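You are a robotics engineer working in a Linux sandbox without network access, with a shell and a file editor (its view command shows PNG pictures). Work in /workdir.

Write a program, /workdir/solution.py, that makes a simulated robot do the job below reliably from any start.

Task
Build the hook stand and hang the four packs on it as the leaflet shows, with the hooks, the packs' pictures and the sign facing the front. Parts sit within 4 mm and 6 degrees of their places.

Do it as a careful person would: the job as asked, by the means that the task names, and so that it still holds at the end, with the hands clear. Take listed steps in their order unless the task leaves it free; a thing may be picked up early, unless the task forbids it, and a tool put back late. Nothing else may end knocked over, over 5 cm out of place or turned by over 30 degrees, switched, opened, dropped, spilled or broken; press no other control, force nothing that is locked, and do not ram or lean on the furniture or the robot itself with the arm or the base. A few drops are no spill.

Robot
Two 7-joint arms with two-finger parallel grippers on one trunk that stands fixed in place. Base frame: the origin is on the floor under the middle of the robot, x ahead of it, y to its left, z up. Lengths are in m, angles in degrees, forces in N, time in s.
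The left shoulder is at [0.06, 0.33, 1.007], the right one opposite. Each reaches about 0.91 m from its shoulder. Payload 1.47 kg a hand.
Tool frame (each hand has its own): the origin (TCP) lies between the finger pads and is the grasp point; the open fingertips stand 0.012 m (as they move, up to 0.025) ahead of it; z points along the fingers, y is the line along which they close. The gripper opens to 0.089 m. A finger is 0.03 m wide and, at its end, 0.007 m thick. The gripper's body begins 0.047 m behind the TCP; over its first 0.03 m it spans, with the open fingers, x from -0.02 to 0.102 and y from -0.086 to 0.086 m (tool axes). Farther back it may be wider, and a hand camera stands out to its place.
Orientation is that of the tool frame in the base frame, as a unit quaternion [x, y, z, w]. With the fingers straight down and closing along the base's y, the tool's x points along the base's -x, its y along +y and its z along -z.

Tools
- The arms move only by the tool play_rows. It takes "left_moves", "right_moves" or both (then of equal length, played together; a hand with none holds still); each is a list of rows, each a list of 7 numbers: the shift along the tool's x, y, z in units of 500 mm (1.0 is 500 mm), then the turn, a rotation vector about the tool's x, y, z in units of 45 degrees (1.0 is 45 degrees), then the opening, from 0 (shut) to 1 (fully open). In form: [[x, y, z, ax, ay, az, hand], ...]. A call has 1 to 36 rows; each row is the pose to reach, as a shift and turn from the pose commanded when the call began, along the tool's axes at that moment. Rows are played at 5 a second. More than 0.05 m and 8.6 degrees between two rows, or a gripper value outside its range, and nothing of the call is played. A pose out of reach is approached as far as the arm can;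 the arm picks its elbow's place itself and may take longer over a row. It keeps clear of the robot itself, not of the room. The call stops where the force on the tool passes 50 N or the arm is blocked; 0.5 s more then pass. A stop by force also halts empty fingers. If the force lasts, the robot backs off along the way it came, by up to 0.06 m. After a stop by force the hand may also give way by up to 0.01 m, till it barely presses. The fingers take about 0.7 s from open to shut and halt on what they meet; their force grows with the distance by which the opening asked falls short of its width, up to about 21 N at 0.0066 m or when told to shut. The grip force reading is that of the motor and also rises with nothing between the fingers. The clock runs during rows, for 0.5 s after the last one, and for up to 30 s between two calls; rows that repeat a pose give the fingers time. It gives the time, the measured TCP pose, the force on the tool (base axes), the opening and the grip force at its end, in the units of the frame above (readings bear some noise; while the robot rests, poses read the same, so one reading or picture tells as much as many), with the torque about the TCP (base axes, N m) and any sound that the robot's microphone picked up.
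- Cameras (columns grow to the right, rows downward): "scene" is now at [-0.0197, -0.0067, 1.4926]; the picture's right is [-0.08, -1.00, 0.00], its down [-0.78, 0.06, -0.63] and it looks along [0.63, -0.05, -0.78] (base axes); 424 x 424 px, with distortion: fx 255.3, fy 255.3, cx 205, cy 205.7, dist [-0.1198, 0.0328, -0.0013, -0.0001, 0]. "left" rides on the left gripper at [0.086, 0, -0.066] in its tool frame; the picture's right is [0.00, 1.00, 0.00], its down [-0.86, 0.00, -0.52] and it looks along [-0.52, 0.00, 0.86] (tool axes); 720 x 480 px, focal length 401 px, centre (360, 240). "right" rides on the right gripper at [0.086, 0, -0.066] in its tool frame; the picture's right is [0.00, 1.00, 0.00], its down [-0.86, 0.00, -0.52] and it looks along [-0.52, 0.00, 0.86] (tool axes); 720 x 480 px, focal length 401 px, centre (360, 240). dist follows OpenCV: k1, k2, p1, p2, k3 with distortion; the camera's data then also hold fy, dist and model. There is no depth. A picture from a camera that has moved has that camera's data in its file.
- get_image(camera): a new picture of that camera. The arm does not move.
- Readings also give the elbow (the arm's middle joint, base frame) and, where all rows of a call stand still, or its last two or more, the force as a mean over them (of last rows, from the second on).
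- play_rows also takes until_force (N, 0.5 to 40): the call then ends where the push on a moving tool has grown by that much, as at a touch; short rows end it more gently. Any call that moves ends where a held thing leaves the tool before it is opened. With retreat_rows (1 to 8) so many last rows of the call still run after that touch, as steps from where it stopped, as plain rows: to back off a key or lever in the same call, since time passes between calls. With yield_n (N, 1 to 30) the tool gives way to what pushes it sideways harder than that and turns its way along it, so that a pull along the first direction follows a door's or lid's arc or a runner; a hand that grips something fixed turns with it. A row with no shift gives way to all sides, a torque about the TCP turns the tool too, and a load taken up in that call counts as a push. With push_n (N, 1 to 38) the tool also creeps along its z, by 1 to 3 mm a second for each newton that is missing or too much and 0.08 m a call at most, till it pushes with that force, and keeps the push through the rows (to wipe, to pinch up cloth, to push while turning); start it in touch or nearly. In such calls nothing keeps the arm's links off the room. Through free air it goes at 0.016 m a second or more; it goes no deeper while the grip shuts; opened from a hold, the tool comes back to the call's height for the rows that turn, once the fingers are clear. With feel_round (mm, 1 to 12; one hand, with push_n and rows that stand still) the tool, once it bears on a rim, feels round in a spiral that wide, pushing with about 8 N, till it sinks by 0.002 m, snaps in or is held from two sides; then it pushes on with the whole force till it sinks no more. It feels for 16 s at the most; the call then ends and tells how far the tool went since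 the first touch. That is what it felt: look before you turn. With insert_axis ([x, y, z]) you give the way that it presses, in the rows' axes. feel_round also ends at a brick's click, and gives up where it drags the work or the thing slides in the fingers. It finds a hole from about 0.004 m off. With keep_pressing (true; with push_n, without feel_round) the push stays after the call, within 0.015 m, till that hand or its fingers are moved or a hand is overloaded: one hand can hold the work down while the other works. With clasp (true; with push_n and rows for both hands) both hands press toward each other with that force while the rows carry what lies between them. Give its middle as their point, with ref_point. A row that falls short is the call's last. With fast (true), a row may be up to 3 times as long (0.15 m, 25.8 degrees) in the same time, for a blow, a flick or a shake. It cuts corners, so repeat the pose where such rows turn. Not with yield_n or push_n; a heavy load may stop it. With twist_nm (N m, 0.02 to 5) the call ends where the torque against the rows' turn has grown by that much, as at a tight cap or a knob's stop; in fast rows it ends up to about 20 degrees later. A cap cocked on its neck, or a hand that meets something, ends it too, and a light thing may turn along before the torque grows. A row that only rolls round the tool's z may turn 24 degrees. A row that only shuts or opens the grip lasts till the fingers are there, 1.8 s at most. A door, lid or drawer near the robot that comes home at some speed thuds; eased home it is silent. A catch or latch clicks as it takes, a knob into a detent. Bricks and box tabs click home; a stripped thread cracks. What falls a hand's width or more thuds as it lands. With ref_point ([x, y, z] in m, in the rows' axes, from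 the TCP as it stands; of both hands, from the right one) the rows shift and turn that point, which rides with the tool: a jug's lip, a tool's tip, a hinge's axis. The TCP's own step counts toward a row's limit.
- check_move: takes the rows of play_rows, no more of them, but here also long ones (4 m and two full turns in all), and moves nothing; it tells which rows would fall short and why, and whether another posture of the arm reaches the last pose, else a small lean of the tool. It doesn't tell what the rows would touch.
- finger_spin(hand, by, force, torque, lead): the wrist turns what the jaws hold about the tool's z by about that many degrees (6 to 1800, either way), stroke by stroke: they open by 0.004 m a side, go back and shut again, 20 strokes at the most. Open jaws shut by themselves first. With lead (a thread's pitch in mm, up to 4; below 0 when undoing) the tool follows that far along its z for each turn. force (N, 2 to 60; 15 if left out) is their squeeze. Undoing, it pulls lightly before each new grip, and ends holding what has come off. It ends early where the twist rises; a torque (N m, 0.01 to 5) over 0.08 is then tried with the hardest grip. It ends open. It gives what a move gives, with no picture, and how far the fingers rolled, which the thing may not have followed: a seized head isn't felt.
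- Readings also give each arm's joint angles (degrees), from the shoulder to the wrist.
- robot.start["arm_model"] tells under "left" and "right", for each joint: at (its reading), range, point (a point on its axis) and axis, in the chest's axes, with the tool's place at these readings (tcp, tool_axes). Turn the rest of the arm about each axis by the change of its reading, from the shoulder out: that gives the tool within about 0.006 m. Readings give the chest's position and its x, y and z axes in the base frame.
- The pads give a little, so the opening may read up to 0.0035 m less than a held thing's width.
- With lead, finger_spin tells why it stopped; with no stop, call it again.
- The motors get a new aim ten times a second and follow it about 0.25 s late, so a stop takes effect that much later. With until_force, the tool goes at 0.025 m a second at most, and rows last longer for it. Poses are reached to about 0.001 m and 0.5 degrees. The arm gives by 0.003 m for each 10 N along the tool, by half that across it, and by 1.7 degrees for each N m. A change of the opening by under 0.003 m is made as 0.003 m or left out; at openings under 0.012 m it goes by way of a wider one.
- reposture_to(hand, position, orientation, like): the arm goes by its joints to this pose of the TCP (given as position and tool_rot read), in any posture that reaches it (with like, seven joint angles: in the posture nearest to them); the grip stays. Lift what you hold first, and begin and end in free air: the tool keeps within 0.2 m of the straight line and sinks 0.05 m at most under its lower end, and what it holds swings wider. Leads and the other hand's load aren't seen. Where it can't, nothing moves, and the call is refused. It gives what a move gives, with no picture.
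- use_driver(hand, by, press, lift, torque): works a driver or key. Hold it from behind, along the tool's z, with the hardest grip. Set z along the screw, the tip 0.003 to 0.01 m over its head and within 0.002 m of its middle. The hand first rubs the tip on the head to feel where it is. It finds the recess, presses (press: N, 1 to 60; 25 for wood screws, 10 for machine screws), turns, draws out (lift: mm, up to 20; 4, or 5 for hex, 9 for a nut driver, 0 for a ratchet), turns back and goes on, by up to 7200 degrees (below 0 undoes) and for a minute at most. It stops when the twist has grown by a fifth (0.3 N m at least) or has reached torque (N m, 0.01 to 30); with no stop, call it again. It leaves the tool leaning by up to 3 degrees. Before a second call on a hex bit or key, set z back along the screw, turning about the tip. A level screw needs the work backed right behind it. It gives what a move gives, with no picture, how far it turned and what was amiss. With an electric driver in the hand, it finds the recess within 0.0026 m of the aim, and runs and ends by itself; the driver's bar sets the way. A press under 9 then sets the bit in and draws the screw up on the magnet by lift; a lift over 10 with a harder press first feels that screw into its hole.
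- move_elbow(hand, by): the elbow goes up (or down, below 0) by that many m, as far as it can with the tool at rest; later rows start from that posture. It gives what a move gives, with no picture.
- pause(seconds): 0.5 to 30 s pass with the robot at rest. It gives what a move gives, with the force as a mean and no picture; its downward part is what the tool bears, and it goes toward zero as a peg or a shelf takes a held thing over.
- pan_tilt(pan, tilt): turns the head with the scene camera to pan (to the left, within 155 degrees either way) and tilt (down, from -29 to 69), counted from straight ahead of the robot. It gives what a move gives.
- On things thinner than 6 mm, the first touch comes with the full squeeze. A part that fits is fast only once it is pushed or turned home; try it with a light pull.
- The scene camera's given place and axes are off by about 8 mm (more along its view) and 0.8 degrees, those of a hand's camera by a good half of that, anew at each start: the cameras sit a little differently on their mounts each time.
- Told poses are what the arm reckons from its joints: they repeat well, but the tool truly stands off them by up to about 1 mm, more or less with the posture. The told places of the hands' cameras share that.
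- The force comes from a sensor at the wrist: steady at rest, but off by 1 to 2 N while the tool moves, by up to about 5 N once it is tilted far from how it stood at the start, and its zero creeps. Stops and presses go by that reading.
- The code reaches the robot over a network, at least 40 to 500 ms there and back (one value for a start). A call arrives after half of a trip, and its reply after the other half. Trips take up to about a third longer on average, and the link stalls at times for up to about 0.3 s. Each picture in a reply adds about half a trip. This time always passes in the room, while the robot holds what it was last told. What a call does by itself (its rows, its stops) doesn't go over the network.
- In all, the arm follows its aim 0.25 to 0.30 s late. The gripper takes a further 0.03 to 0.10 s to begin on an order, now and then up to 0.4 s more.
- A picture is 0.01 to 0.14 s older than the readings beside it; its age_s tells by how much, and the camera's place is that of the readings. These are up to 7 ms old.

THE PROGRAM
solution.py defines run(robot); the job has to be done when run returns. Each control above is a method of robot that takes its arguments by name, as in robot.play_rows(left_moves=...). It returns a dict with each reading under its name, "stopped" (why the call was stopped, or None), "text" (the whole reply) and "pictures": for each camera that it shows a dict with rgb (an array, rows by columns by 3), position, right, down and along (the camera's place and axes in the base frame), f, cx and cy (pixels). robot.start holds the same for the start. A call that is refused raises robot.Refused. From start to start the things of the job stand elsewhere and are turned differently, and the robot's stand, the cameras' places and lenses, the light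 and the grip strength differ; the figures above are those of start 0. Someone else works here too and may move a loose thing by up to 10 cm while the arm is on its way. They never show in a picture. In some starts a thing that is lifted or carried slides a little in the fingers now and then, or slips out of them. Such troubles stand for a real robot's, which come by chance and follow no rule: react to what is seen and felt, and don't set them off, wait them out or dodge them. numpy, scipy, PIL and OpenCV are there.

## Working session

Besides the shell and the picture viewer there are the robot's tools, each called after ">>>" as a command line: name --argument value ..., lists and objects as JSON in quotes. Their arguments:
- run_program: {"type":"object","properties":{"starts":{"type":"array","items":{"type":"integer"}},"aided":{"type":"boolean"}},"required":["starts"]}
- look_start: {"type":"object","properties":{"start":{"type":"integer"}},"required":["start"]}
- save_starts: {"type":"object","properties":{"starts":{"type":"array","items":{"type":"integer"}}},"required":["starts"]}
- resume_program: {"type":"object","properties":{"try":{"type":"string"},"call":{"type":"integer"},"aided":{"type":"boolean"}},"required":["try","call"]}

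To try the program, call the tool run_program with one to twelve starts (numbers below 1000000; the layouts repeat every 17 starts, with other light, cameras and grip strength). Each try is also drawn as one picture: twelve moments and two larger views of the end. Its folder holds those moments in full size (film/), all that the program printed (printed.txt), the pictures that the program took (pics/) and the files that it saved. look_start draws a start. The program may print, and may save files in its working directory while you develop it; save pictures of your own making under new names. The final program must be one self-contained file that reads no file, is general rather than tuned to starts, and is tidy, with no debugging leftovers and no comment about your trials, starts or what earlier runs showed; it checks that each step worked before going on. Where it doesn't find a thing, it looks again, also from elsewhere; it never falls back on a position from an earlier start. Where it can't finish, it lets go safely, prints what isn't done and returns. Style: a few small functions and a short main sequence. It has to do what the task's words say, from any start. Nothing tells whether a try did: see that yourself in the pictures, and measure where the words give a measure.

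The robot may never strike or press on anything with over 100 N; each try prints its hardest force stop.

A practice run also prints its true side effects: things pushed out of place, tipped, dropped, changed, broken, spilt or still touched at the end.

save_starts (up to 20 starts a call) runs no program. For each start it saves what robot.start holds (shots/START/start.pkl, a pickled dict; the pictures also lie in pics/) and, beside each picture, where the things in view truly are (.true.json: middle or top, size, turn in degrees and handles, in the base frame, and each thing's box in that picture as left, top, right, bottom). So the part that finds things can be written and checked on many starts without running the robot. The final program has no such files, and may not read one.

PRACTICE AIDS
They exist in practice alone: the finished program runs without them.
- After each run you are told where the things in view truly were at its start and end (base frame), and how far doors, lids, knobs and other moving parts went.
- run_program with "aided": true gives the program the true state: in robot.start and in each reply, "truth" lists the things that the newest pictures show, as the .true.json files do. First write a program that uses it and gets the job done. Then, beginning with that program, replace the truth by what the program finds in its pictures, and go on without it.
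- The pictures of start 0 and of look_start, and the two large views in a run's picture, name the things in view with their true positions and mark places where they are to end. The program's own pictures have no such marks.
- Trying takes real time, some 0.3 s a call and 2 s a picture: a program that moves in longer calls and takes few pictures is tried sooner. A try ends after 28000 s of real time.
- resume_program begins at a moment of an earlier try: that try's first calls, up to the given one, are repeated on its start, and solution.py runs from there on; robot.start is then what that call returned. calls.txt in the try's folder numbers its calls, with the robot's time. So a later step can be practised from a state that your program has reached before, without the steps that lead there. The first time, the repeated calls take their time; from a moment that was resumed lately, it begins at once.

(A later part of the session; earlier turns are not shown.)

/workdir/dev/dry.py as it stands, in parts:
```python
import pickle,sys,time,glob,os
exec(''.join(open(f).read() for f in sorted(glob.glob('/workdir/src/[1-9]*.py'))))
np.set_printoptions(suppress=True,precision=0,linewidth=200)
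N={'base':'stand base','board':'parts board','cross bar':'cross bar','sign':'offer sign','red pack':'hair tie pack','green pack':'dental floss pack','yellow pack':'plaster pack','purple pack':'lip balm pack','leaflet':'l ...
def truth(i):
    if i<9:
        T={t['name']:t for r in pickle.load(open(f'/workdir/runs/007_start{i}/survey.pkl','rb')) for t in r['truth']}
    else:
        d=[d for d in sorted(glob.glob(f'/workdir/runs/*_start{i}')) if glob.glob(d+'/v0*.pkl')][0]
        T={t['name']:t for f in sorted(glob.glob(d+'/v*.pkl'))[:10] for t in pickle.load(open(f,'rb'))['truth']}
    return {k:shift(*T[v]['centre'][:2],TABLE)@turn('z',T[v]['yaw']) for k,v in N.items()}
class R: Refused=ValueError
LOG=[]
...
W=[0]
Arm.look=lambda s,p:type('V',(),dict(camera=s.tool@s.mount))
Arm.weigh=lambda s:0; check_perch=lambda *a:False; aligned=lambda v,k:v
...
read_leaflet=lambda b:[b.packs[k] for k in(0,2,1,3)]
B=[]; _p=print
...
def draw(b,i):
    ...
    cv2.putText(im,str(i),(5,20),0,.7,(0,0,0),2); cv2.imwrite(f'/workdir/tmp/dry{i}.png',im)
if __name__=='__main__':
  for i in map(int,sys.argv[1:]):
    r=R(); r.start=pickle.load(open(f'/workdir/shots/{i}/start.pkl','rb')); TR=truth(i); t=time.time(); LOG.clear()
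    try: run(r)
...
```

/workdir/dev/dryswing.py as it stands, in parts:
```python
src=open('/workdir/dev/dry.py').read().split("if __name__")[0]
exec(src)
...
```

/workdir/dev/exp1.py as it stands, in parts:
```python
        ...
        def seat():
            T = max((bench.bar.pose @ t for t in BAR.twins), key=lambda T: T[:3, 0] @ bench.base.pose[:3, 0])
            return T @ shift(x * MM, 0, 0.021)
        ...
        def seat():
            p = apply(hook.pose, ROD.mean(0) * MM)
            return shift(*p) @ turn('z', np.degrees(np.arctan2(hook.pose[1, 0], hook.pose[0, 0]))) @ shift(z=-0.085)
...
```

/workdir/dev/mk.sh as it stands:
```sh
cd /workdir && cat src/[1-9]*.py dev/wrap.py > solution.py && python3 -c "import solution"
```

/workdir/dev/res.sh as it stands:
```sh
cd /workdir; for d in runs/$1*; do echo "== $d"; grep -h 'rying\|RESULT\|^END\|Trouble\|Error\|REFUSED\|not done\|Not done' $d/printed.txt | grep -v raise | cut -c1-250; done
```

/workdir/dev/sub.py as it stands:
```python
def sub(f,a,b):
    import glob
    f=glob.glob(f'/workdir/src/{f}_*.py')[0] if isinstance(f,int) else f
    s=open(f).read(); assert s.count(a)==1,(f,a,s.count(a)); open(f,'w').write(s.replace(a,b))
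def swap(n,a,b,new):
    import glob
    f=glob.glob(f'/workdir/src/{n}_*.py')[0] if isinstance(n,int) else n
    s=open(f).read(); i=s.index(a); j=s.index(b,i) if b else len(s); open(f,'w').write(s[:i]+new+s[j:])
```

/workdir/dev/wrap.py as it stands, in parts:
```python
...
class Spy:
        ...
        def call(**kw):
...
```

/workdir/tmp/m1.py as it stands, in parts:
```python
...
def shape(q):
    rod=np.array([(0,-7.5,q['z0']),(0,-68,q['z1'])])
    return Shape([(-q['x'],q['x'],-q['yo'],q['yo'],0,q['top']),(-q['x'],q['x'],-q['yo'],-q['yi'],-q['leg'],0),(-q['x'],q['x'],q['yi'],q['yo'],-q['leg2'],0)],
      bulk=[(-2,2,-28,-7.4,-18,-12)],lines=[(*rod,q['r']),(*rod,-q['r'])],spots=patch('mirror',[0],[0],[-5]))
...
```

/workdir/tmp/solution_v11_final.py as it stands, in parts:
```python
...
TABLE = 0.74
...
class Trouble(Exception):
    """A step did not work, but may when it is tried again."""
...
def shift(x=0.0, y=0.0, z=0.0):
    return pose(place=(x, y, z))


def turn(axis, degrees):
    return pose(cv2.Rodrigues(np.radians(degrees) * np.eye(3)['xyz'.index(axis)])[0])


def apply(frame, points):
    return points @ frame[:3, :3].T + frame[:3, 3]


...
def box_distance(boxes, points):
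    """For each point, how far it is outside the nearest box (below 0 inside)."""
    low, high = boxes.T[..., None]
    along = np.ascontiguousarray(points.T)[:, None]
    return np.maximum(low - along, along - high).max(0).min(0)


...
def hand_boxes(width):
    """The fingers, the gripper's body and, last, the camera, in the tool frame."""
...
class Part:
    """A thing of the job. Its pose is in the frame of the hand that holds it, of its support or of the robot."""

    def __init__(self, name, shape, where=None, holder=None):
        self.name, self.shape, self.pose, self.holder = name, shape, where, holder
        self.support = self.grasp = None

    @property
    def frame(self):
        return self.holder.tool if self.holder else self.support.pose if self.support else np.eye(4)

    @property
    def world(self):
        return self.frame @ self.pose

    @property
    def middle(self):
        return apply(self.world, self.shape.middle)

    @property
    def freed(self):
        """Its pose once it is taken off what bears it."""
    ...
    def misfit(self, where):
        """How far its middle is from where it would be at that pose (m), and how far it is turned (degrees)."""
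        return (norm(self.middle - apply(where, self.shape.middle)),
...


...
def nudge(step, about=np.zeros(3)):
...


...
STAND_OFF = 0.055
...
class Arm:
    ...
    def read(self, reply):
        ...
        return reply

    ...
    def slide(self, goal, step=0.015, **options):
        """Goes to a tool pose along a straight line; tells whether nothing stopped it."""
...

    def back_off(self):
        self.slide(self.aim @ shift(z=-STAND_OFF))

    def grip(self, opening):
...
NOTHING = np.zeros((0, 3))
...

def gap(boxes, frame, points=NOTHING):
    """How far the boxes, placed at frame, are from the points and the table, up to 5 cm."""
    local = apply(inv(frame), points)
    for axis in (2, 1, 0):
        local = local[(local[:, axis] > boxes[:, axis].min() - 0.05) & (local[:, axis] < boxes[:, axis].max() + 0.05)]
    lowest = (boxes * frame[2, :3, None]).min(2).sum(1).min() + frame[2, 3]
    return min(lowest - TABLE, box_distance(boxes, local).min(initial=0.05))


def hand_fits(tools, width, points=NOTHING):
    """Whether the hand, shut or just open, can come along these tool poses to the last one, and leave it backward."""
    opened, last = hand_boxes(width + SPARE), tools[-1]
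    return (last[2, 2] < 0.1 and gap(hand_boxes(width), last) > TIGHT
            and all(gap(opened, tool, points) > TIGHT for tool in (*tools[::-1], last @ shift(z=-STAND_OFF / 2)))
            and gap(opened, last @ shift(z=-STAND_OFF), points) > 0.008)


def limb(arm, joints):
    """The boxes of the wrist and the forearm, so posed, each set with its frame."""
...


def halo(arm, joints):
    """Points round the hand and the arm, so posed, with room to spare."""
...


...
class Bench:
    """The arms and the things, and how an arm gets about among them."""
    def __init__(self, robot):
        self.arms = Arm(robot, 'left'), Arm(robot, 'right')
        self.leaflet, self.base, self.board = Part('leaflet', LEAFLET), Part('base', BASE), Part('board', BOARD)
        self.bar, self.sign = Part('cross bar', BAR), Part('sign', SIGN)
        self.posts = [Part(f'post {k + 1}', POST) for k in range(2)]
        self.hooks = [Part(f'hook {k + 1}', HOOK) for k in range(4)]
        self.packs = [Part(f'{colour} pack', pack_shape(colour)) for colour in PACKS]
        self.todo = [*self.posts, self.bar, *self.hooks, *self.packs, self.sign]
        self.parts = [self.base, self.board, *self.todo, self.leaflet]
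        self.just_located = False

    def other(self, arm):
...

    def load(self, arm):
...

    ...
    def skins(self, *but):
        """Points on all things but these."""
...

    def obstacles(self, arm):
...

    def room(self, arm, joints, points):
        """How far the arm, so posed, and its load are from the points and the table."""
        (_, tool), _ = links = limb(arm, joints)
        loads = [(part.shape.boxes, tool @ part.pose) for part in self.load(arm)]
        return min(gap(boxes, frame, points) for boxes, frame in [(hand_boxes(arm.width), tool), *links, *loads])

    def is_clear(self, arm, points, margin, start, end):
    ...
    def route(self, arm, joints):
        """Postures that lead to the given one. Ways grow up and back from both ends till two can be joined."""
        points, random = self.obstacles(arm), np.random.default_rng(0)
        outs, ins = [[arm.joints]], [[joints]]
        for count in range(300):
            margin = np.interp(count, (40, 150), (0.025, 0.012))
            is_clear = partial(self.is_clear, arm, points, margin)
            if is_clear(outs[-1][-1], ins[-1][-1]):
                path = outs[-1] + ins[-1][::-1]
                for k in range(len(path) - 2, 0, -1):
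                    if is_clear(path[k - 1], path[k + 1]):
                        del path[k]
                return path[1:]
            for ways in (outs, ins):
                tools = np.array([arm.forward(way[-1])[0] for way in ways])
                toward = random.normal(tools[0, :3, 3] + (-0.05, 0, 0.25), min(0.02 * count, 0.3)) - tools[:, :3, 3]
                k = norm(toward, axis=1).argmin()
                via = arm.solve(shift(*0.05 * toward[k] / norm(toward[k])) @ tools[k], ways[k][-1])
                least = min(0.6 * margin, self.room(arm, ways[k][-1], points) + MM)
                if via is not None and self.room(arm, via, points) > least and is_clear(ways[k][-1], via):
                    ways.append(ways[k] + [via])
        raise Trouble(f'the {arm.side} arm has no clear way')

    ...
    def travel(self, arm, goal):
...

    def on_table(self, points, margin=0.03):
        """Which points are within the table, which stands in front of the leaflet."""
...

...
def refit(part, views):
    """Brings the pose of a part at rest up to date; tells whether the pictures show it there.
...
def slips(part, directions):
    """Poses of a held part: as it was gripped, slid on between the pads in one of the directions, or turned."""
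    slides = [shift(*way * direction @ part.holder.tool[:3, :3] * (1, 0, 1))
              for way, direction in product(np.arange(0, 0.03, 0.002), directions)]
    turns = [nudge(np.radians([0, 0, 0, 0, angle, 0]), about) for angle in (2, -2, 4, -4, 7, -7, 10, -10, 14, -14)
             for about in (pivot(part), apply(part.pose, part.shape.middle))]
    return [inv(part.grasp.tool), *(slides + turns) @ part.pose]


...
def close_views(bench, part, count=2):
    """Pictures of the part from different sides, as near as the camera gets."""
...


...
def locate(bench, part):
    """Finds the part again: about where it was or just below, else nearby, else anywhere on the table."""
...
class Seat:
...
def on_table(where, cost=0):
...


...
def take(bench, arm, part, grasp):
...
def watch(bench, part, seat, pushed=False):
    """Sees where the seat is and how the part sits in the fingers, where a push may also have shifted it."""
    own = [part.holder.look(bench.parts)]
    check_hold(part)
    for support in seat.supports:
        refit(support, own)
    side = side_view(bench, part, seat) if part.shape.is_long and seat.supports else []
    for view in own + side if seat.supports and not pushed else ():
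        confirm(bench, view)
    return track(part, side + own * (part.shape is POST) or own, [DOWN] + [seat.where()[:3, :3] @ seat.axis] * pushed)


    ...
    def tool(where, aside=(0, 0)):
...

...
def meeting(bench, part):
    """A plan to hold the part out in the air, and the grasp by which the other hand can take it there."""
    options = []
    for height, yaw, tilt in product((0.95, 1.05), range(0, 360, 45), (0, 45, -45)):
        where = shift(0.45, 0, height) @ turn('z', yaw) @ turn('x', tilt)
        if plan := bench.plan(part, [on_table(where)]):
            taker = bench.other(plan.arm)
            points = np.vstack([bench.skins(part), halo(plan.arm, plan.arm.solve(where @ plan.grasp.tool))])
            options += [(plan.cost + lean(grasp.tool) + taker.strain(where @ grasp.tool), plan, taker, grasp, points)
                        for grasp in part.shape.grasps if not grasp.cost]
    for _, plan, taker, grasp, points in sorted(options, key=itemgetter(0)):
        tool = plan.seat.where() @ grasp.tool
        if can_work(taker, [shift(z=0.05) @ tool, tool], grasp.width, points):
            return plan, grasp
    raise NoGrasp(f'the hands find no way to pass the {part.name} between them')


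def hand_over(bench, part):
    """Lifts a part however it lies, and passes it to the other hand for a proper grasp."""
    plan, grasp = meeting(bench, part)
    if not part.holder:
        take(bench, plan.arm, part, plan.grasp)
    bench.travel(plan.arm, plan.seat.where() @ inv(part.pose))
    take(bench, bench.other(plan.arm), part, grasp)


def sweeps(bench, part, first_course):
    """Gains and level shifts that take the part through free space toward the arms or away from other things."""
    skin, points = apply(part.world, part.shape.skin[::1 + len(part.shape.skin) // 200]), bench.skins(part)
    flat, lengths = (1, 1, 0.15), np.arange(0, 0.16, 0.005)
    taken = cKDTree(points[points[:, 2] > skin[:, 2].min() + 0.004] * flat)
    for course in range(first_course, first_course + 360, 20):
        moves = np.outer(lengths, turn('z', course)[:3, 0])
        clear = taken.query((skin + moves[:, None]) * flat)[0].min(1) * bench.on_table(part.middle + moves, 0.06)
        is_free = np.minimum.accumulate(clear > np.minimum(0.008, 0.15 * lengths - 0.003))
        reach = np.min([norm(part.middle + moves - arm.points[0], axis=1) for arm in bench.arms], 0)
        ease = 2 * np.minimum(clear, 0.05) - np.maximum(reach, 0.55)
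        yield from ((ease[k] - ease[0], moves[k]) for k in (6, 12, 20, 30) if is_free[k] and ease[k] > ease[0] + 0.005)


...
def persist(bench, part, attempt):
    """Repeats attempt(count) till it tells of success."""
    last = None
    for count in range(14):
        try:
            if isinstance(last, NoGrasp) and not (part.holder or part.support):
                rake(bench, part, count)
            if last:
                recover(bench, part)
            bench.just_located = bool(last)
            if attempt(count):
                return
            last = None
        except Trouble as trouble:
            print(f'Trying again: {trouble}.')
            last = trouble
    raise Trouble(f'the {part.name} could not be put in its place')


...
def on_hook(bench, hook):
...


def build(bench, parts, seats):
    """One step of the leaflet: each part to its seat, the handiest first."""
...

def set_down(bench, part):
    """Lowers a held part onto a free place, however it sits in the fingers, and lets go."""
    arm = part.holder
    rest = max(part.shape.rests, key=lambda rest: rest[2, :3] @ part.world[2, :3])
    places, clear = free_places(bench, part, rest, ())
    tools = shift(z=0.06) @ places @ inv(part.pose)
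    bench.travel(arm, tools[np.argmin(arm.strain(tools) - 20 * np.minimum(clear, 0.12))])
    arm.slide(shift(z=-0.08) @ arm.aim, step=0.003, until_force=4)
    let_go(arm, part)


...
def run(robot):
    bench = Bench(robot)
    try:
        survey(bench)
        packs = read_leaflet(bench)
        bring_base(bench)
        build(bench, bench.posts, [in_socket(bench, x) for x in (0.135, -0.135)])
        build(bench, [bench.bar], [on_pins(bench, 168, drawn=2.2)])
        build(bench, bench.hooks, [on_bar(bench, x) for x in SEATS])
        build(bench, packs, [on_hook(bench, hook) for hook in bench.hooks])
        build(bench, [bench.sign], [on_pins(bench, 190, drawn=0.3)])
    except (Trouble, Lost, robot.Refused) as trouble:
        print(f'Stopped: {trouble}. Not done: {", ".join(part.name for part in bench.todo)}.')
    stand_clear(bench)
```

```bash
cd /workdir && cat > tmp/e.py <<'E'
exec(open('dev/sub.py').read())
sub(3, '''        self.slide(self.aim @ shift(z=-STAND_OFF))
''', '''        goal = self.aim @ shift(z=-STAND_OFF)
        if not self.slide(goal):  # A thing that has just left the fingers may end the call.
            self.slide(goal, until_force=10)
''')
swap(4, "def gap(", "def hand_fits", '''def gap(boxes, frame, points=NOTHING, caution=1):
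    """How far the boxes, placed at frame, are from the table and, divided by caution, from the points; up to 5 cm."""
    local, near = apply(inv(frame), points), 0.05 * caution
    for axis in (2, 1, 0):
        local = local[(local[:, axis] > boxes[:, axis].min() - near) & (local[:, axis] < boxes[:, axis].max() + near)]
    lowest = (boxes * frame[2, :3, None]).min(2).sum(1).min() + frame[2, 3]
    return min(lowest - TABLE, box_distance(boxes, local).min(initial=near) / caution)


''')
sub(4, '''        """How far the arm, so posed, and its load are from the points and the table."""
        (_, tool), _ = links = limb(arm, joints)
        loads = [(part.shape.boxes, tool @ part.pose) for part in self.load(arm)]
        return min(gap(boxes, frame, points) for boxes, frame in [(hand_boxes(arm.width), tool), *links, *loads])
''', '''        """How far the arm, so posed, and its load, which may droop, are from the points and the table."""
        (_, tool), _ = links = limb(arm, joints)
        loads = [gap(part.shape.boxes, tool @ part.pose, points, 1 + 25 * part.overhang) for part in self.load(arm)]
        return min(loads + [gap(boxes, frame, points) for boxes, frame in [(hand_boxes(arm.width), tool), *links]])
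''')
sub(4, "        self.just_located = False\n", "        self.just_located, self.random = False, np.random.default_rng(0)\n")
sub(4, "points, random = self.obstacles(arm), np.random.default_rng(0)", "points, random = self.obstacles(arm), self.random")
sub(1, '''    @property
    def freed(self):''', '''    @property
    def overhang(self):
        """How far aside of its middle it is held."""
        return abs(self.grasp.tool[0, 3])

    @property
    def freed(self):''')
sub(5, '''    turns = [nudge(np.radians([0, 0, 0, 0, angle, 0]), about) for angle in (2, -2, 4, -4, 7, -7, 10, -10, 14, -14)
             for about''', '''    turns = [nudge(np.radians([0, 0, 0, 0, sense * angle, 0]), about)
             for angle, sense in product(np.arange(2, 15 + 500 * part.overhang, 2.5), (1, -1))
             for about''')
sub(6, "if part.shape.is_long and seat.supports else []", "if part.shape.is_long else []")
sub(6, '''    options = []
    for height, yaw, tilt in product((0.95, 1.05), range(0, 360, 45), (0, 45, -45)):
        where = shift(0.45, 0, height) @ turn('z', yaw) @ turn('x', tilt)
        if plan := bench.plan(part, [on_table(where)]):
            taker = bench.other(plan.arm)
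            points = np.vstack([bench.skins(part), halo(''', '''    options, things = [], bench.skins(part)
    for height, yaw, tilt in product((0.95, 1.1), range(0, 360, 45), (0, 45, -45)):
        where = shift(0.45, 0, height) @ turn('z', yaw) @ turn('x', tilt)
        if gap(part.shape.boxes, where, things, 3) > 0.04 and (plan := bench.plan(part, [on_table(where)])):
            taker = bench.other(plan.arm)
            points = np.vstack([things, halo(''')
swap(6, "    plan, grasp = meeting(bench, part)\n", "def sweeps", '''    for _ in range(3):
        plan, grasp = meeting(bench, part)
        if not part.holder:
            take(bench, plan.arm, part, plan.grasp)
        bench.travel(plan.arm, plan.seat.where() @ inv(part.pose))
        if watch(bench, part, plan.seat) and part.misfit(plan.seat.where())[1] < 6:
            return take(bench, bench.other(plan.arm), part, grasp)
    raise Trouble(f'the {part.name} keeps turning in the fingers')


''')
sub(7, '''def set_down(bench, part):''', '''def rehang(bench, packs, seats):
    """Looks the stand over, and hangs up again any pack that has come off."""
    views = close_views(bench, bench.bar)
    bench.todo = [pack for pack in packs if not refit(pack, views)]
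    for pack in bench.todo:
        locate(bench, pack)
    fallen = {pack: seat for pack, seat in zip(packs, seats) if pack.misfit(seat.where())[0] > 0.04}
    bench.todo = list(fallen)
    build(bench, fallen, fallen.values())


def set_down(bench, part):''')
sub(7, '''        packs = read_leaflet(bench)
''', '''        packs, pegs = read_leaflet(bench), [on_hook(bench, hook) for hook in bench.hooks]
''')
sub(7, "build(bench, packs, [on_hook(bench, hook) for hook in bench.hooks])", "build(bench, packs, pegs)")
sub(7, "drawn=0.3)])\n", "drawn=0.3)])\n        rehang(bench, packs, pegs)\n")
E
python3 tmp/e.py && cat > dev/drymc.py <<'E'
import os; os.environ['STOP']='0'
exec(open('/workdir/dev/dry.py').read().split("if __name__")[0])
def print(*a): LOG.append(' ['+a[0].replace('Trying again: ','')[:60]+']')
_rake=rake
def rake(b,p,c): o=p.middle; _rake(b,p,c); LOG.append(' RAKE%.0f'%(1000*norm(p.middle-o)))
for job in sys.argv[1:]:
    i,seed,move=map(int,job.split(',')); rng=np.random.default_rng([i,seed])
    r=R(); r.start=pickle.load(open(f'/workdir/shots/{i}/start.pkl','rb')); TR=truth(i); t=time.time(); LOG.clear()
    for k in TR: s=3 if k=='leaflet' else 1; TR[k]=shift(*rng.normal(0,.001*s,2),rng.normal(0,.0004))@TR[k]@turn('z',rng.normal(0,.4))
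    if move:
        SH={p.name:p.shape for p in Bench(r).parts}
        for _ in range(500):
            k=rng.choice(['base','cross bar','sign','red pack','green pack','yellow pack','purple pack','cross bar','sign']); a=rng.random()*6.283; d=rng.uniform(.03,.1)
            T=shift(d*np.cos(a),d*np.sin(a))@TR[k]; sk=apply(T,SH[k].skin); L=apply(inv(TR['leaflet']),sk)
            if (abs(L[:,1]+.255)<.335).all() and all(box_distance(SH[q].boxes,apply(inv(TR[q]),sk)).min()>.015 for q in TR if q!=k): TR[k]=T; LOG.append(' MOVED %s %.0f,%.0f'%(k,1000*d*np.cos(a),1000*d*np.sin(a))); break
    try: run(r)
    except Exception as e: LOG.append(' CRASH '+repr(e))
    _p(job,'FAIL' if B[0].todo else 'ok',''.join(LOG).replace('.','').replace('sss',''),'%.0fs'%(time.time()-t),flush=True)
    draw(B[0],job.replace(',','_'))
E
cat > dev/mc.sh <<'E'
cd /workdir; O=$1; shift; echo "$@" | tr ' ' '\n' | OMP_NUM_THREADS=1 xargs -P2 -I{} sh -c "timeout 1500 python3 dev/drymc.py {} >> tmp/$O 2>&1"
E
rm -f tmp/mc1; timeout 560 sh dev/mc.sh mc1 10,0,0 10,1,0 10,2,0 10,3,0 10,4,0 10,5,0 15,0,0 15,1,0; cat tmp/mc1
```

```text
10,0,0 ok  TOW518 cros:l8@-0 base:r30 TOW07 post:l10 post:l10 cros:l0@-0 hook:l2 hook:l2 hook:l2 hook:l10 red:r0 yell:r10 gree:r0 purp:r0 purp:l0 sign:l0@-0 CRASH AttributeError("type object 'V' has no attribute 'parts'") 40s
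10,1,0 ok  TOW519 cros:l8@-0 base:r30 TOW07 post:l10 post:l10 cros:l0@-0 hook:l2 hook:l2 hook:l2 hook:l10 red:r0 yell:l10 gree:r0 purp:r0 purp:l0 sign:l0@-0 CRASH AttributeError("type object 'V' has no attribute 'parts'") 43s
10,2,0 ok  TOW519 cros:l8@-0 base:r30 TOW07 post:l10 post:l10 cros:l0@-0 hook:l2 hook:l2 hook:l2 hook:l10 red:r0 gree:r0 yell:l10 purp:r0 purp:l0 sign:l0@-0 CRASH AttributeError("type object 'V' has no attribute 'parts'") 40s
10,3,0 ok  TOW518 cros:l8@-0 base:r30 TOW07 post:l10 post:l10 cros:l0@-0 hook:l2 hook:l2 hook:l2 hook:l10 red:r0 yell:r10 gree:r0 purp:r0 purp:l0 sign:l0@-0 CRASH AttributeError("type object 'V' has no attribute 'parts'") 39s
10,4,0 ok  TOW520 cros:l8@-0 base:r30 TOW07 post:l10 post:l10 cros:l0@-0 hook:l2 hook:l2 hook:l2 hook:l10 red:r0 yell:l10 gree:r0 purp:r0 purp:l0 sign:l0@-0 CRASH AttributeError("type object 'V' has no attribute 'parts'") 40s
10,5,0 ok  TOW520 cros:l8@-0 base:r30 TOW07 post:l10 post:l10 cros:l0@-0 hook:l2 hook:l2 hook:l2 hook:l10 red:r0 yell:l10 gree:r0 purp:r0 purp:l0 sign:l0@-0 CRASH AttributeError("type object 'V' has no attribute 'parts'") 39s
15,0,0 ok  TOW1494 sign:l0@-0 cros:l0@-0 base:l10 base:l10 TOW01 post:l10 post:l20 cros:l0@-0 hook:l2 hook:l2 hook:l10 hook:l10 red:r0 yell:r0 gree:r10 purp:r0 sign:l10@1 CRASH AttributeError("type object 'V' has no attribute 'parts'") 28s
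15,1,0 ok  TOW1496 sign:l0@-0 cros:l0@-0 base:l10 base:l10 TOW01 post:l10 post:l20 cros:l10@-3 hook:l2 hook:l2 hook:l10 hook:l10 red:r0 yell:r0 gree:r10 purp:r0 sign:l10@1 CRASH AttributeError("type object 'V' has no attribute 'parts'") 29s
```

```bash
cd /workdir && sed -i 's/dict(camera=s.tool@s.mount))/dict(camera=s.tool@s.mount,parts=p))/' dev/dry.py && mkdir -p tmp/srcmc && cp src/*.py tmp/srcmc/ && sed -i "s#glob.glob('/workdir/src/\[1-9\]\*.py')#glob.glob(os.environ.get('SRC','/workdir/src')+'/[1-9]*.py')#" dev/dry.py && head -2 dev/dry.py && rm -f tmp/mc2 && (SRC=/workdir/tmp/srcmc nohup sh dev/mc.sh mc2 $(for s in 0 1 2 3 4 5; do for i in $(seq 0 16); do echo $i,$s,$((s>0)); done; done) >/dev/null 2>&1 &) ; sh dev/mk.sh
```

```text
import pickle,sys,time,glob,os
exec(''.join(open(f).read() for f in sorted(glob.glob(os.environ.get('SRC','/workdir/src')+'/[1-9]*.py'))))
```

>>> run_program --starts '[125,126,129,132]' --aided true

```text
start 125: the program ran to its end; ended at 804 s after 464 calls; force stops 0; side effects: none; picture: runs/050_start125/film.png
truly, at the start (base frame, m): stand base middle [0.645, -0.096, 0.765], turned 80.0 degrees; stand post middle [0.526, 0.31, 0.853], turned -64.0 degrees; stand post middle [0.565, 0.229, 0.853], turned -64.0 degrees; cross bar middle [0.511, -0.202, 0.753], turned -87.0 degrees; display hook middle [0.42, 0.289, 0.78], turned -64.0 degrees; display hook middle [0.44, 0.246, 0.78], turned -64.0 degrees; display hook middle [0.461, 0.203, 0.78], turned -64.0 degrees; display hook middle [0.482, 0.159, 0.78], turned -64.0 degrees; hair tie pack middle [0.447, -0.411, 0.788], turned -77.0 degrees; dental floss pack middle [0.589, -0.305, 0.788], turned -130.0 degrees; plaster pack middle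 [0.537, -0.392, 0.788], turned 158.0 degrees; lip balm pack middle [0.678, -0.365, 0.788], turned -68.0 degrees; offer sign middle [0.394, -0.144, 0.769], turned -101.0 degrees; parts board middle [0.492, 0.244, 0.765], turned -64.0 degrees
truly, at the end (base frame, m): stand base middle [0.462, -0.127, 0.765], turned 40.0 degrees; stand post middle [0.339, -0.19, 0.849], turned -50.0 degrees; stand post middle [0.547, -0.018, 0.849], turned -50.0 degrees; cross bar middle [0.444, -0.105, 0.921], turned -140.0 degrees; display hook middle [0.539, -0.065, 0.919], turned 40.0 degrees; display hook middle [0.489, -0.107, 0.919], turned 40.0 degrees; display hook middle [0.438, -0.149, 0.919], turned 40.0 degrees; display hook middle [0.387, -0.191, 0.919], turned 40.0 degrees; hair tie pack middle [0.39, -0.196, 0.874], turned 40.0 degrees; dental floss pack middle [0.442, -0.153, 0.874], turned 40.0 degrees; plaster pack middle [0.493, -0.111, 0.874], turned 40.0 degrees; lip balm pack middle [0.542, -0.07, 0.874], turned 40.0 degrees; offer sign middle [0.445, -0.105, 0.959], turned 40.0 degrees

start 126: the program ran to its end; ended at 1460 s after 776 calls; force stops 0; side effects: none; picture: runs/050_start126/film.png
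truly, at the start (base frame, m): stand base middle [0.673, -0.027, 0.765], turned -145.0 degrees; stand post middle [0.649, 0.325, 0.853], turned -117.0 degrees; stand post middle [0.607, 0.245, 0.853], turned -117.0 degrees; cross bar middle [0.46, -0.124, 0.753], turned -96.0 degrees; display hook middle [0.568, 0.398, 0.78], turned -117.0 degrees; display hook middle [0.546, 0.355, 0.78], turned -117.0 degrees; display hook middle [0.524, 0.313, 0.78], turned -117.0 degrees; display hook middle [0.502, 0.27, 0.78], turned -117.0 degrees; hair tie pack middle [0.531, -0.414, 0.788], turned -143.0 degrees; dental floss pack middle [0.626, -0.219, 0.788], turned -63.0 degrees; plaster pack middle [0.449, -0.35, 0.788], turned -136.0 degrees; lip balm pack middle [0.716, -0.31, 0.788], turned -93.0 degrees; offer sign middle [0.387, -0.09, 0.769], turned -82.0 degrees; parts board middle [0.575, 0.313, 0.765], turned -117.0 degrees
truly, at the end (base frame, m): stand base middle [0.519, 0.016, 0.765], turned -107.0 degrees; stand post middle [0.587, 0.137, 0.849], turned -107.0 degrees; stand post middle [0.507, -0.121, 0.849], turned -17.0 degrees; cross bar middle [0.546, 0.008, 0.921], turned -107.0 degrees; display hook middle [0.488, -0.077, 0.919], turned -107.0 degrees; display hook middle [0.507, -0.015, 0.919], turned -107.0 degrees; display hook middle [0.527, 0.049, 0.919], turned -107.0 degrees; display hook middle [0.546, 0.112, 0.919], turned -107.0 degrees; hair tie pack middle [0.542, 0.113, 0.874], turned -108.0 degrees; dental floss pack middle [0.523, 0.05, 0.874], turned -108.0 degrees; plaster pack middle [0.502, -0.013, 0.874], turned -107.0 degrees; lip balm pack middle [0.483, -0.074, 0.874], turned -107.0 degrees; offer sign middle [0.545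, 0.009, 0.959], turned -107.0 degrees

start 129: the program ran to its end; ended at 800 s after 497 calls; force stops 0; side effects: none; picture: runs/050_start129/film.png
truly, at the start (base frame, m): stand base middle [0.684, -0.01, 0.765], turned 126.0 degrees; stand post middle [0.672, 0.454, 0.853], turned -61.0 degrees; stand post middle [0.716, 0.376, 0.853], turned -61.0 degrees; cross bar middle [0.475, 0.053, 0.753], turned -93.0 degrees; display hook middle [0.567, 0.427, 0.78], turned -61.0 degrees; display hook middle [0.591, 0.385, 0.78], turned -61.0 degrees; display hook middle [0.614, 0.343, 0.78], turned -61.0 degrees; display hook middle [0.638, 0.301, 0.78], turned -61.0 degrees; hair tie pack middle [0.399, -0.205, 0.788], turned -49.0 degrees; dental floss pack middle [0.708, -0.246, 0.788], turned -95.0 degrees; plaster pack middle [0.514, -0.214, 0.788], turned -86.0 degrees; lip balm pack middle [0.672, -0.313, 0.788], turned -94.0 degrees; offer sign middle [0.421, 0.078, 0.769], turned -93.0 degrees
truly, at the end (base frame, m): stand base middle [0.578, 0.044, 0.765], turned 86.0 degrees; stand post middle [0.541, -0.089, 0.849], turned -94.0 degrees; stand post middle [0.557, 0.18, 0.849], turned -94.0 degrees; cross bar middle [0.55, 0.046, 0.921], turned -94.0 degrees; display hook middle [0.586, 0.142, 0.919], turned 86.0 degrees; display hook middle [0.582, 0.078, 0.919], turned 86.0 degrees; display hook middle [0.578, 0.011, 0.919], turned 86.0 degrees; display hook middle [0.574, -0.056, 0.919], turned 86.0 degrees; hair tie pack middle [0.579, -0.056, 0.874], turned 87.0 degrees; dental floss pack middle [0.583, 0.011, 0.874], turned 86.0 degrees; plaster pack middle [0.587, 0.078, 0.874], turned 86.0 degrees; lip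 balm pack middle [0.591, 0.142, 0.874], turned 87.0 degrees; offer sign middle [0.551, 0.045, 0.959], turned 86.0 degrees

start 132: the program ran to its end; ended at 836 s after 508 calls; force stops 0; side effects: none; picture: runs/050_start132/film.png
truly, at the start (base frame, m): stand base middle [0.739, -0.115, 0.765], turned -90.0 degrees; stand post middle [0.679, 0.297, 0.853], turned -66.0 degrees; stand post middle [0.716, 0.215, 0.853], turned -66.0 degrees; cross bar middle [0.546, -0.114, 0.753], turned -103.0 degrees; display hook middle [0.572, 0.279, 0.78], turned -66.0 degrees; display hook middle [0.592, 0.235, 0.78], turned -66.0 degrees; display hook middle [0.611, 0.192, 0.78], turned -66.0 degrees; display hook middle [0.63, 0.148, 0.78], turned -66.0 degrees; hair tie pack middle [0.654, -0.346, 0.788], turned -85.0 degrees; dental floss pack middle [0.601, -0.355, 0.788], turned -90.0 degrees; plaster pack middle [0.535, -0.311, 0.788], turned -117.0 degrees; lip balm pack middle [0.715, -0.332, 0.788], turned -50.0 degrees; offer sign middle [0.453, -0.153, 0.769], turned -82.0 degrees; parts board middle [0.643, 0.232, 0.765], turned -66.0 degrees
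truly, at the end (base frame, m): stand base middle [0.504, -0.077, 0.765], turned -88.0 degrees; stand post middle [0.528, 0.06, 0.849], turned -88.0 degrees; stand post middle [0.539, -0.21, 0.849], turned -88.0 degrees; cross bar middle [0.533, -0.076, 0.921], turned -88.0 degrees; display hook middle [0.506, -0.175, 0.919], turned -88.0 degrees; display hook middle [0.504, -0.111, 0.919], turned -88.0 degrees; display hook middle [0.501, -0.045, 0.919], turned -88.0 degrees; display hook middle [0.498, 0.021, 0.919], turned -88.0 degrees; hair tie pack middle [0.493, 0.021, 0.874], turned -88.0 degrees; dental floss pack middle [0.495, -0.045, 0.874], turned -88.0 degrees; plaster pack middle [0.499, -0.111, 0.874], turned -88.0 degrees; lip balm pack middle [0.501, -0.175, 0.874], turned -88.0 degrees; offer sign middle [0.532, -0.075, 0.959], turned -88.0 degrees
```

```bash
cd /workdir && cp tmp/solution_v11_final.py solution.py; ls -d runs/05*; sh dev/res.sh 050; wc -l tmp/mc2; grep '\[\|FAIL\|CRASH\|UNREACH\|NOSIDE' tmp/mc2 | cut -c1-420
```

```text
runs/050_start125
runs/050_start126
runs/050_start129
runs/050_start132
== runs/050_start125
RESULT OK post 0,0,0/0/0 post 0,0,0/0/0 bar 0,-2,0/0/2 hook 0,-1,-1/0/4 hook 0,-1,-1/0/4 hook 1,-1,-1/0/4 hook 0,-1,-1/0/4 pack 0,1,-2/0/1 pack 1,1,-2/0/1 pack 1,1,-2/0/1 pack -1,1,-2/0/1 sign 1,-2,0/0/2
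END calls 462 real 685 cpu 70
== runs/050_start126
Trying again: the left arm was stopped (left hand): the held thing left the tool; the commanded pose is now the measured one.
Trying again: the post 1 is not where it was.
Trying again: the purple pack has slipped out of the fingers.
Trying again: the purple pack is not where it was.
Trying again: no grasp takes the purple pack toward its place.
Trying again: the purple pack is not where it was.
RESULT OK post -1,-1,0/0/1 post -1,-1,0/0/1 bar 0,-2,0/0/3 hook -1,-2,-1/0/5 hook -1,-2,-1/0/5 hook 0,-2,-1/0/5 hook -1,-2,-1/0/5 pack 0,1,-2/-1/0 pack -1,2,-2/-1/0 pack 0,0,-2/0/0 pack -2,0,-2/0/0 sign -1,-3,0/0/3
END calls 774 real 1165 cpu 169
== runs/050_start129
Trying again: no grasp takes the cross bar toward its place.
RESULT OK post 0,-1,0/0/1 post 0,-1,0/0/1 bar 0,-2,0/0/3 hook -1,-1,-1/0/5 hook 0,-1,-1/0/5 hook 1,-1,-1/0/5 hook -1,-2,-1/0/5 pack -1,1,-2/1/0 pack 0,1,-2/0/0 pack 1,1,-2/0/0 pack 0,1,-2/1/1 sign -1,-3,0/0/3
END calls 495 real 714 cpu 97
== runs/050_start132
RESULT OK post -1,0,0/0/0 post -1,0,0/0/0 bar 0,-1,0/0/2 hook 1,-2,-1/0/4 hook 1,-1,-1/0/5 hook 1,-1,-1/0/5 hook -1,-1,-1/0/5 pack 1,1,-2/0/1 pack 1,0,-2/0/0 pack 1,2,-2/0/1 pack -1,1,-2/0/0 sign -1,-2,0/0/2
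END calls 506 real 725 cpu 78
45 tmp/mc2
```

```bash
cd /workdir && head -24 runs/050_start129/printed.txt | cut -c1-170; echo ......; grep -n -A42 'left arm was stopped' runs/050_start126/printed.txt | cut -c1-165 | head -60; echo ....; tail -12 runs/050_start125/printed.txt | cut -c1-150
```

```text
TOW 51.82 [(-0.135, 576.0, 63.0, 88)] ['cross bar']
Trying again: no grasp takes the cross bar toward its place.
  #38 play_rows left {'until_force': 4} f [-0.3  0.4  0.2] w 0.0 T [-8. -4.  1.]  
  #39 play_rows left {'until_force': 6} f [-0.1  0.2 -0.2] w 0.0 T [-5. -1.  1.]  
#42 LOCATE base
  v51 best base 2 0.91 [684.1 -10.2 763.6] err [ 0.1 -0.2 -1.4] yaw 0.3 tilt 0.2/0 cpu 30
  #51 located, moved [ 0.3  0.1 -0.4][ 0. -0.  0.] err [ 0.1 -0.2 -1.4] yaw 0.3 tilt 0.2/0
#51 LOCATE cross bar
  v60 best cross bar 2 0.10 [491.9  90.6 750.3] err [ 7.9 35.6 -2.7] yaw -0.8 tilt 2.0/0 cpu 31
  v57 best cross bar 2 0.85 [483.4  55.  751.6] err [-0.6  0.  -1.4] yaw 0.2 tilt 1.2/0 cpu 32
  #60 located, moved [-36.6   5.6  -0. ][-1.2 -0.1  2.3] err [-0.6  0.  -1.4] yaw 0.2 tilt 1.2/0
#60 PLAN cross bar left w 8 at [-66.    0.   29.8] tilt -0 cam [-1.  0. -0.] cost 0.4 cpu 40
  v64 fit cross bar moved [ 0.  -0.5  0.2][ 0.  0. -0.] agree 0.67 err [-0.1  0.  -1.2] yaw 0.2 tilt 1.2/0 
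  #66 play_rows left {'until_force': 5} f [-0.2  0.2 -0.1] w 22.0 T [-4. -2.  2.]  
  #68 play_rows left {'until_force': 10} f [ 0.3  0.3 -1. ] w 8.0 T [-12.   4.   1.]  
  #72 play_rows left {'until_force': 4} f [-0.3 -0.4  2.3] w 8.0 T [-18.   3.   1.]  
  v76 fit cross bar moved [-0.7 -0.4  0.1][0.  0.  0.1] agree 0.73 err [ 0.1 -0.  -0.2] yaw 0.1 tilt 0.0/0 
#76 PLAN base right w 25 at [-128.6   30.    51.2] tilt 30 cam [-0.9  0.   0.5] cost 0.0 cpu 41
  v83 fit base moved [-0.4  0.3  0.1][0. 0. 0.] agree 0.82 err [ 0.2 -0.7 -1.4] yaw 0.3 tilt 0.2/0 
  #85 play_rows right {'until_force': 5} f [0.3 1.3 0.6] w 39.2 T [-12.   8.  -7.]  
  #87 play_rows right {'until_force': 25} f [ 1.7 -3.7  0. ] w 24.4 T [ -6. -30. -37.]  
#89 LOCATE base
  v99 best base 2 0.41 [579.2  55.6 764.8] err [ 1.2 11.6 -0.2] yaw 0.6 tilt 0.0/0 cpu 42
  v96 best base 2 0.88 [578.4  43.8 764.5] err [ 0.4 -0.2 -0.5] yaw 0.5 tilt 0.0/0 cpu 43
......
55:Trying again: the left arm was stopped (left hand): the held thing left the tool; the commanded pose is now the measured one.
56-#151 LOCATE base
57-  v161 best base 2 0.82 [519.5  16.4 765.1] err [0.5 0.4 0.1] yaw -0.1 tilt 0.1/0 cpu 41
58-  v161 fit post 2 moved [0.  0.7 0. ][ 0.2 -0.2 -0.1] agree 0.68 err [ 0.7  0.5 -0. ] yaw -0.3 tilt 0.8/0 
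59-  #161 located, moved [-0.2  0.5 -0.1][-0.  -0.   0.2] err [0.5 0.4 0.1] yaw -0.1 tilt 0.1/0
60-#161 LOCATE post 1
61-  v170 best post 1 2 0.46 [ 444.5 -138.5 1051.5] err [ 52.5 132.5 291.5] yaw 9.4 tilt 1.9/98 cpu 42
62-  v175 best post 1 1 0.80 [ 393.8 -271.2  752.8] err [ 1.8 -0.2 -7.2] yaw 11.4 tilt 95.9/98 cpu 46
63-  v192 best post 1 2 0.00 [ 393.8 -271.2  752.8] err [ 1.8 -0.2 -7.2] yaw 11.4 tilt 95.9/98 cpu 46
64-  v189 best post 1 2 0.45 [ 399.2 -271.7  746.3] err [  7.2  -0.7 -13.7] yaw 6.8 tilt 90.8/98 cpu 48
65-  v192 best post 1 2 0.41 [ 398.5 -271.5  746.4] err [  6.5  -0.5 -13.6] yaw 7.3 tilt 90.8/98 cpu 48
66-  v192 best post 1 2 0.56 [ 400.4 -263.2  707.2] err [  8.4   7.8 -52.8] yaw 7.1 tilt 112.2/98 cpu 48
67-  v192 best post 1 2 0.55 [ 400.4 -263.3  707.1] err [  8.4   7.7 -52.9] yaw 7.8 tilt 111.5/98 cpu 49
68-  v180 best post 1 1 0.58 [ 677.4 -596.5  750. ] err [ 285.4 -325.5  -10. ] yaw -39.2 tilt 89.9/98 cpu 51
69-  v198 best post 1 2 0.00 [ 677.4 -596.5  750. ] err [ 285.4 -325.5  -10. ] yaw -39.2 tilt 89.9/98 cpu 52
70-  v195 best post 1 2 0.43 [ 636.9 -523.5  862.4] err [ 244.9 -252.5  102.4] yaw -18.6 tilt 0.5/98 cpu 52
71-  v198 best post 1 2 0.37 [ 636.6 -521.7  862.6] err [ 244.6 -250.7  102.6] yaw -19.9 tilt 1.6/98 cpu 52
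72-  v198 best post 1 2 0.37 [ 636.5 -521.2  862.6] err [ 244.5 -250.2  102.6] yaw -20.3 tilt 1.9/98 cpu 53
73-  #198 located, moved [ -6.    2.8 -44. ][ 0.2  1.7 -3.3] err [ 52.5 132.5 291.5] yaw 9.4 tilt 1.9/98
74-#198 PLAN post 1 right w 10 at [ -0.   -0.  192.9] tilt -0 cam [-0. -1. -0.] cost 0.0 cpu 53
75-  v203 fit post 1 moved [0. 0. 0.][-0. -0.  0.] agree 0.22 err [ 52.5 132.5 291.5] yaw 9.4 tilt 1.9/98 UNSEEN
76-Trying again: the post 1 is not where it was.
77-#203 LOCATE base
78-  v212 best base 2 0.83 [519.4  16.4 765. ] err [0.4 0.4 0. ] yaw -0.1 tilt 0.1/0 cpu 54
79-  v212 fit post 2 moved [ 0.1  0.2 -0. ][ 0.  -0.1  0.2] agree 0.68 err [ 0.8  0.6 -0.1] yaw -0.1 tilt 0.9/0 
80-  #212 located, moved [ 0.1 -0.1 -0.1][-0.  0.  0.] err [0.4 0.4 0. ] yaw -0.1 tilt 0.1/0
81-#212 LOCATE post 1
82-  v221 best post 1 2 0.29 [ 441.8 -136.3 1003. ] err [ 49.8 134.7 243. ] yaw 12.6 tilt 2.8/98 cpu 55
83-  v224 best post 1 1 0.57 [642.7 291.5 785. ] err [ 54.7 154.5 -64. ] yaw 2.3 tilt 88.5/0 cpu 58
84-  v231 best post 1 2 0.28 [641.7 292.1 786. ] err [ 53.7 155.1 -63. ] yaw 1.1 tilt 87.5/0 cpu 58
85-  v228 best post 1 2 0.45 [645.9 227.8 876.8] err [57.9 90.8 27.8] yaw -11.7 tilt 1.2/0 cpu 59
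86-  v231 best post 1 2 0.47 [644.1 228.8 876.8] err [56.1 91.8 27.8] yaw -12.1 tilt 2.1/0 cpu 59
87-  v231 best post 1 2 0.49 [642.5 229.2 876.9] err [54.5 92.2 27.9] yaw -3.0 tilt 3.5/0 cpu 60
88-  v224 best post 1 1 0.57 [642.7 291.5 785. ] err [ 54.7 154.5 -64. ] yaw 2.3 tilt 88.5/0 cpu 62
89-  v237 best post 1 2 0.24 [642.2 294.3 786.7] err [ 54.2 157.3 -62.3] yaw 2.3 tilt 87.5/0 cpu 63
90-  v234 best post 1 2 0.41 [634.4 385.1 857.1] err [ 46.4 248.1   8.1] yaw -17.0 tilt 1.0/0 cpu 64
91-  v237 best post 1 2 0.42 [634.1 385.  856.9] err [ 46.1 248.    7.9] yaw -15.1 tilt 1.0/0 cpu 64
92-  v237 best post 1 2 0.45 [632.9 385.9 857.8] err [ 44.9 248.9   8.8] yaw -9.7 tilt 1.7/0 cpu 64
93-  v224 best post 1 1 0.57 [642.7 291.5 785. ] err [ 54.7 154.5 -64. ] yaw 2.3 tilt 88.5/0 cpu 67
94-  v242 best post 1 2 0.22 [641.  289.8 786.4] err [ 53.  152.8 -62.6] yaw 1.8 tilt 87.6/0 cpu 67
95-  v239 best post 1 2 0.40 [611.9 288.5 775.8] err [ 23.9 151.5 -73.2] yaw -2.1 tilt 88.8/0 cpu 68
96-  v242 best post 1 2 0.41 [611.9 288.6 775.6] err [ 23.9 151.6 -73.4] yaw -2.0 tilt 88.5/0 cpu 68
97-  v242 best post 1 2 0.39 [612.  288.6 775.6] err [ 24.  151.6 -73.4] yaw -2.1 tilt 88.5/0 cpu 68
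....
  misfit sign 0.6 1.5deg [ 0.4  0.3 -0. ]
  v461 fit red pack moved [-0.5  0.1 -0. ][-0.   0.1 -0.5] agree 0.70 err [-0.2  0.4 -0.9] yaw -0.5 tilt 0.6/1 
  v461 fit green pack moved [ 0.  -0.2  0. ][-0.1  0.  -0.1] agree 0.65 err [ 0.8  0.7 -0. ] yaw -0.4 tilt 0.7/1 
  v461 fit yellow pack moved [-0.2 -0.8 -0.2][ 0.6  0.  -0.4] agree 0.72 err [ 0.7 -0.1  0.2] yaw -0.5 tilt 0.7/1 
  v461 fit purple pack moved [0.3 0.3 0.2][-0.1 -0.1  0.2] agree 0.64 err [ 0.4  0.5 -0.1] yaw 0.1 tilt 0.5/1 
  misfit red pack 0.7 0.6deg [-0.8 -0.5  0.3]
  misfit green pack 0.7 0.7deg [-0.  -0.9  0.4]
  misfit yellow pack 1.5 0.7deg [ 0.3 -1.7  0.5]
  misfit purple pack 0.5 0.7deg [-0.2 -0.6  0.3]
RESULT OK post 0,0,0/0/0 post 0,0,0/0/0 bar 0,-2,0/0/2 hook 0,-1,-1/0/4 hook 0,-1,-1/0/4 hook 1,-1,-1/0/4 hook 0,-1,-1/0/4 pack 0,1,-2/0/1 pack 1,1,-2
END calls 462 real 685 cpu 70
                                                                                                                                                      
```

```bash
cd /workdir && grep -A95 'purple pack has slipped' runs/050_start126/printed.txt | grep -v 'fit \(hook\|post\|cross\|red\|green\|yellow\)\|best base' | cut -c1-165 | head -70
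```

```text
Trying again: the purple pack has slipped out of the fingers.
  #522 play_rows right {} f [-1.4 -0.4 -0.2] w 37.2 T [  5. -18.   0.] stopped in row 1 (right hand): the held thing left the tool; the commanded pose is now the 
  #523 play_rows right {'until_force': 10} f [-1.4 -0.5  0.3] w 37.2 T [  7. -18.   0.]  
#523 LOCATE base
  #532 located, moved [ 0.7 -0.8 -0. ][-0.  0. -0.] err [ 0.4 -0.4  0.8] yaw -0.1 tilt 0.1/0
#532 LOCATE purple pack
  v541 best purple pack 2 0.02 [ 718.  -308.6  826.7] err [-61.    2.4  74.7] yaw 0.3 tilt 3.1/90 cpu 110
  v538 best purple pack 2 0.94 [ 780.8 -311.5  751.4] err [ 1.8 -0.5 -0.6] yaw 0.5 tilt 89.6/90 cpu 112
  #541 located, moved [ -0.2  15.4 -39.2][-89.7  -0.4  -0.1] err [ 1.8 -0.5 -0.6] yaw 0.5 tilt 89.6/90
#541 PLAN purple pack right w 40 at [ -0.  -22.4  42.1] tilt -30 cam [ 0.   0.5 -0.9] cost 1.7 cpu 118
  v546 fit purple pack moved [ 0.  0. -0.][-0. -0.  0.] agree 0.00 err [-46.2  62.5  -0.6] yaw -0.5 tilt 89.6/90 UNSEEN
Trying again: the purple pack is not where it was.
#546 LOCATE base
  #557 located, moved [0.1 0.1 0.1][-0.  0.  0.] err [ 0.5 -0.5  0.9] yaw -0.1 tilt 0.1/0
#557 LOCATE purple pack
  v568 best purple pack 2 0.00 [ 780.8 -311.5  751.4] err [-46.2  62.5  -0.6] yaw -0.5 tilt 89.6/90 cpu 121
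  v563 best purple pack 2 0.77 [ 827.7 -374.7  750.6] err [ 0.7 -0.7 -1.4] yaw 0.1 tilt 90.1/90 cpu 123
  v568 best purple pack 2 0.77 [ 827.8 -374.7  750.6] err [ 0.8 -0.7 -1.4] yaw 0.1 tilt 90.1/90 cpu 123
  v568 best purple pack 2 0.77 [ 827.8 -374.7  750.6] err [ 0.8 -0.7 -1.4] yaw 0.1 tilt 90.1/90 cpu 123
  v582 best purple pack 4 0.72 [ 827.7 -373.4  749.9] err [ 0.7  0.6 -2.1] yaw 0.1 tilt 89.8/90 cpu 125
  v582 best purple pack 4 0.72 [ 827.7 -373.4  749.9] err [ 0.7  0.6 -2.1] yaw 0.1 tilt 89.8/90 cpu 126
  #582 located, moved [60.3  1.8 49.6][-0.1 -0.6  0. ] err [ 0.7  0.6 -2.1] yaw 0.1 tilt 89.8/90
Trying again: no grasp takes the purple pack toward its place.
  #588 play_rows right {'until_force': 4} f [-2.   0.   0.4] w 0.0 T [ -4. -15. -13.]  
  #589 play_rows right {'until_force': 6} f [-2.  -0.7  0.4] w 0.0 T [  5. -16.  -5.]  
#592 LOCATE base
  #600 located, moved [-0.  -0.1 -0. ][-0.  -0.  -0.1] err [ 0.4 -0.5  0.9] yaw -0.1 tilt 0.1/0
#600 LOCATE purple pack
  v611 best purple pack 2 0.13 [ 795.4 -349.9  750. ] err [-18.6   8.1  -2. ] yaw -10.5 tilt 89.2/90 cpu 139
  v606 best purple pack 2 0.67 [ 814.3 -358.5  752.1] err [ 0.3 -0.5  0.1] yaw -0.5 tilt 90.3/90 cpu 141
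  v611 best purple pack 2 0.66 [ 814.3 -358.5  751.7] err [ 0.3 -0.5 -0.3] yaw -0.5 tilt 89.5/90 cpu 141
  v611 best purple pack 2 0.70 [ 814.3 -358.5  751.7] err [ 0.3 -0.5 -0.3] yaw -0.6 tilt 89.5/90 cpu 141
  v611 best purple pack 2 0.70 [ 814.3 -358.5  751.7] err [ 0.3 -0.5 -0.3] yaw -0.6 tilt 89.5/90 cpu 142
  v627 best purple pack 4 0.71 [ 814.4 -357.4  749.6] err [ 0.4  0.6 -2.4] yaw -0.6 tilt 89.8/90 cpu 143
  v627 best purple pack 4 0.71 [ 814.4 -357.4  749.6] err [ 0.4  0.6 -2.4] yaw -0.6 tilt 89.8/90 cpu 144
  #627 located, moved [19.1  0.4 20.8][ -0.1 -11.3   0.2] err [ 0.4  0.6 -2.4] yaw -0.6 tilt 89.8/90
#627 PLAN purple pack right w 40 at [ -0.  -20.6   2.5] tilt -20 cam [ 0.   0.3 -0.9] cost 2.0 cpu 150
  v632 fit purple pack moved [ 0. -0.  0.][-0. -0.  0.] agree 0.17 err [ 0.4  0.6 -2.4] yaw -0.6 tilt 89.8/90 UNSEEN
Trying again: the purple pack is not where it was.
#632 LOCATE base
  #641 located, moved [-0.2 -0.1 -0.3][ 0.  -0.   0.1] err [ 0.4 -0.2  0.5] yaw -0.1 tilt 0.1/0
#641 LOCATE purple pack
  v650 best purple pack 2 0.81 [ 814.8 -357.9  750.4] err [ 0.8  0.1 -1.6] yaw -0.4 tilt 90.0/90 cpu 152
  #650 located, moved [ 0.7 -1.   0.3][-0.2 -0.2 -0. ] err [ 0.8  0.1 -1.6] yaw -0.4 tilt 90.0/90
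#650 PLAN purple pack right w 40 at [ -0.  -20.6   2.5] tilt -20 cam [ 0.   0.3 -0.9] cost 2.0 cpu 158
  v654 fit purple pack moved [ 0.3 -0.6  0.3][ 0.  0. -0.] agree 0.71 err [ 1.2 -0.1 -0.9] yaw -0.4 tilt 90.0/90 
  #656 play_rows right {'until_force': 5} f [-0.9 -0.2  0.3] w 54.0 T [  3. -12.  -3.]  
  #658 play_rows right {'until_force': 10} f [-1.1 -0.1 -0.1] w 39.6 T [  2. -14.  -2.]  
  v663 track purple pack moved [ 0.  -0.7  0.2][ 0.1  0.1 -0. ] agree 0.96 err [-0.   1.2 -0.2] yaw -0.2 tilt 89.9/90  
  #664 play_rows right {'until_force': 4} f [0.3 1.4 2.7] w 39.6 T [-7.  3. -4.]  
  v668 fit purple pack moved [-0.4  0.  -2.3][ 0.  0. -0.] agree 0.80 err [-0.3 -0.  -0. ] yaw -0.0 tilt 90.0/90 
#668 PLAN purple pack right w 40 at [ -0.  -15.6  57.8] tilt 10 cam [-0.  -0.2 -1. ] cost 0.7 cpu 160
```

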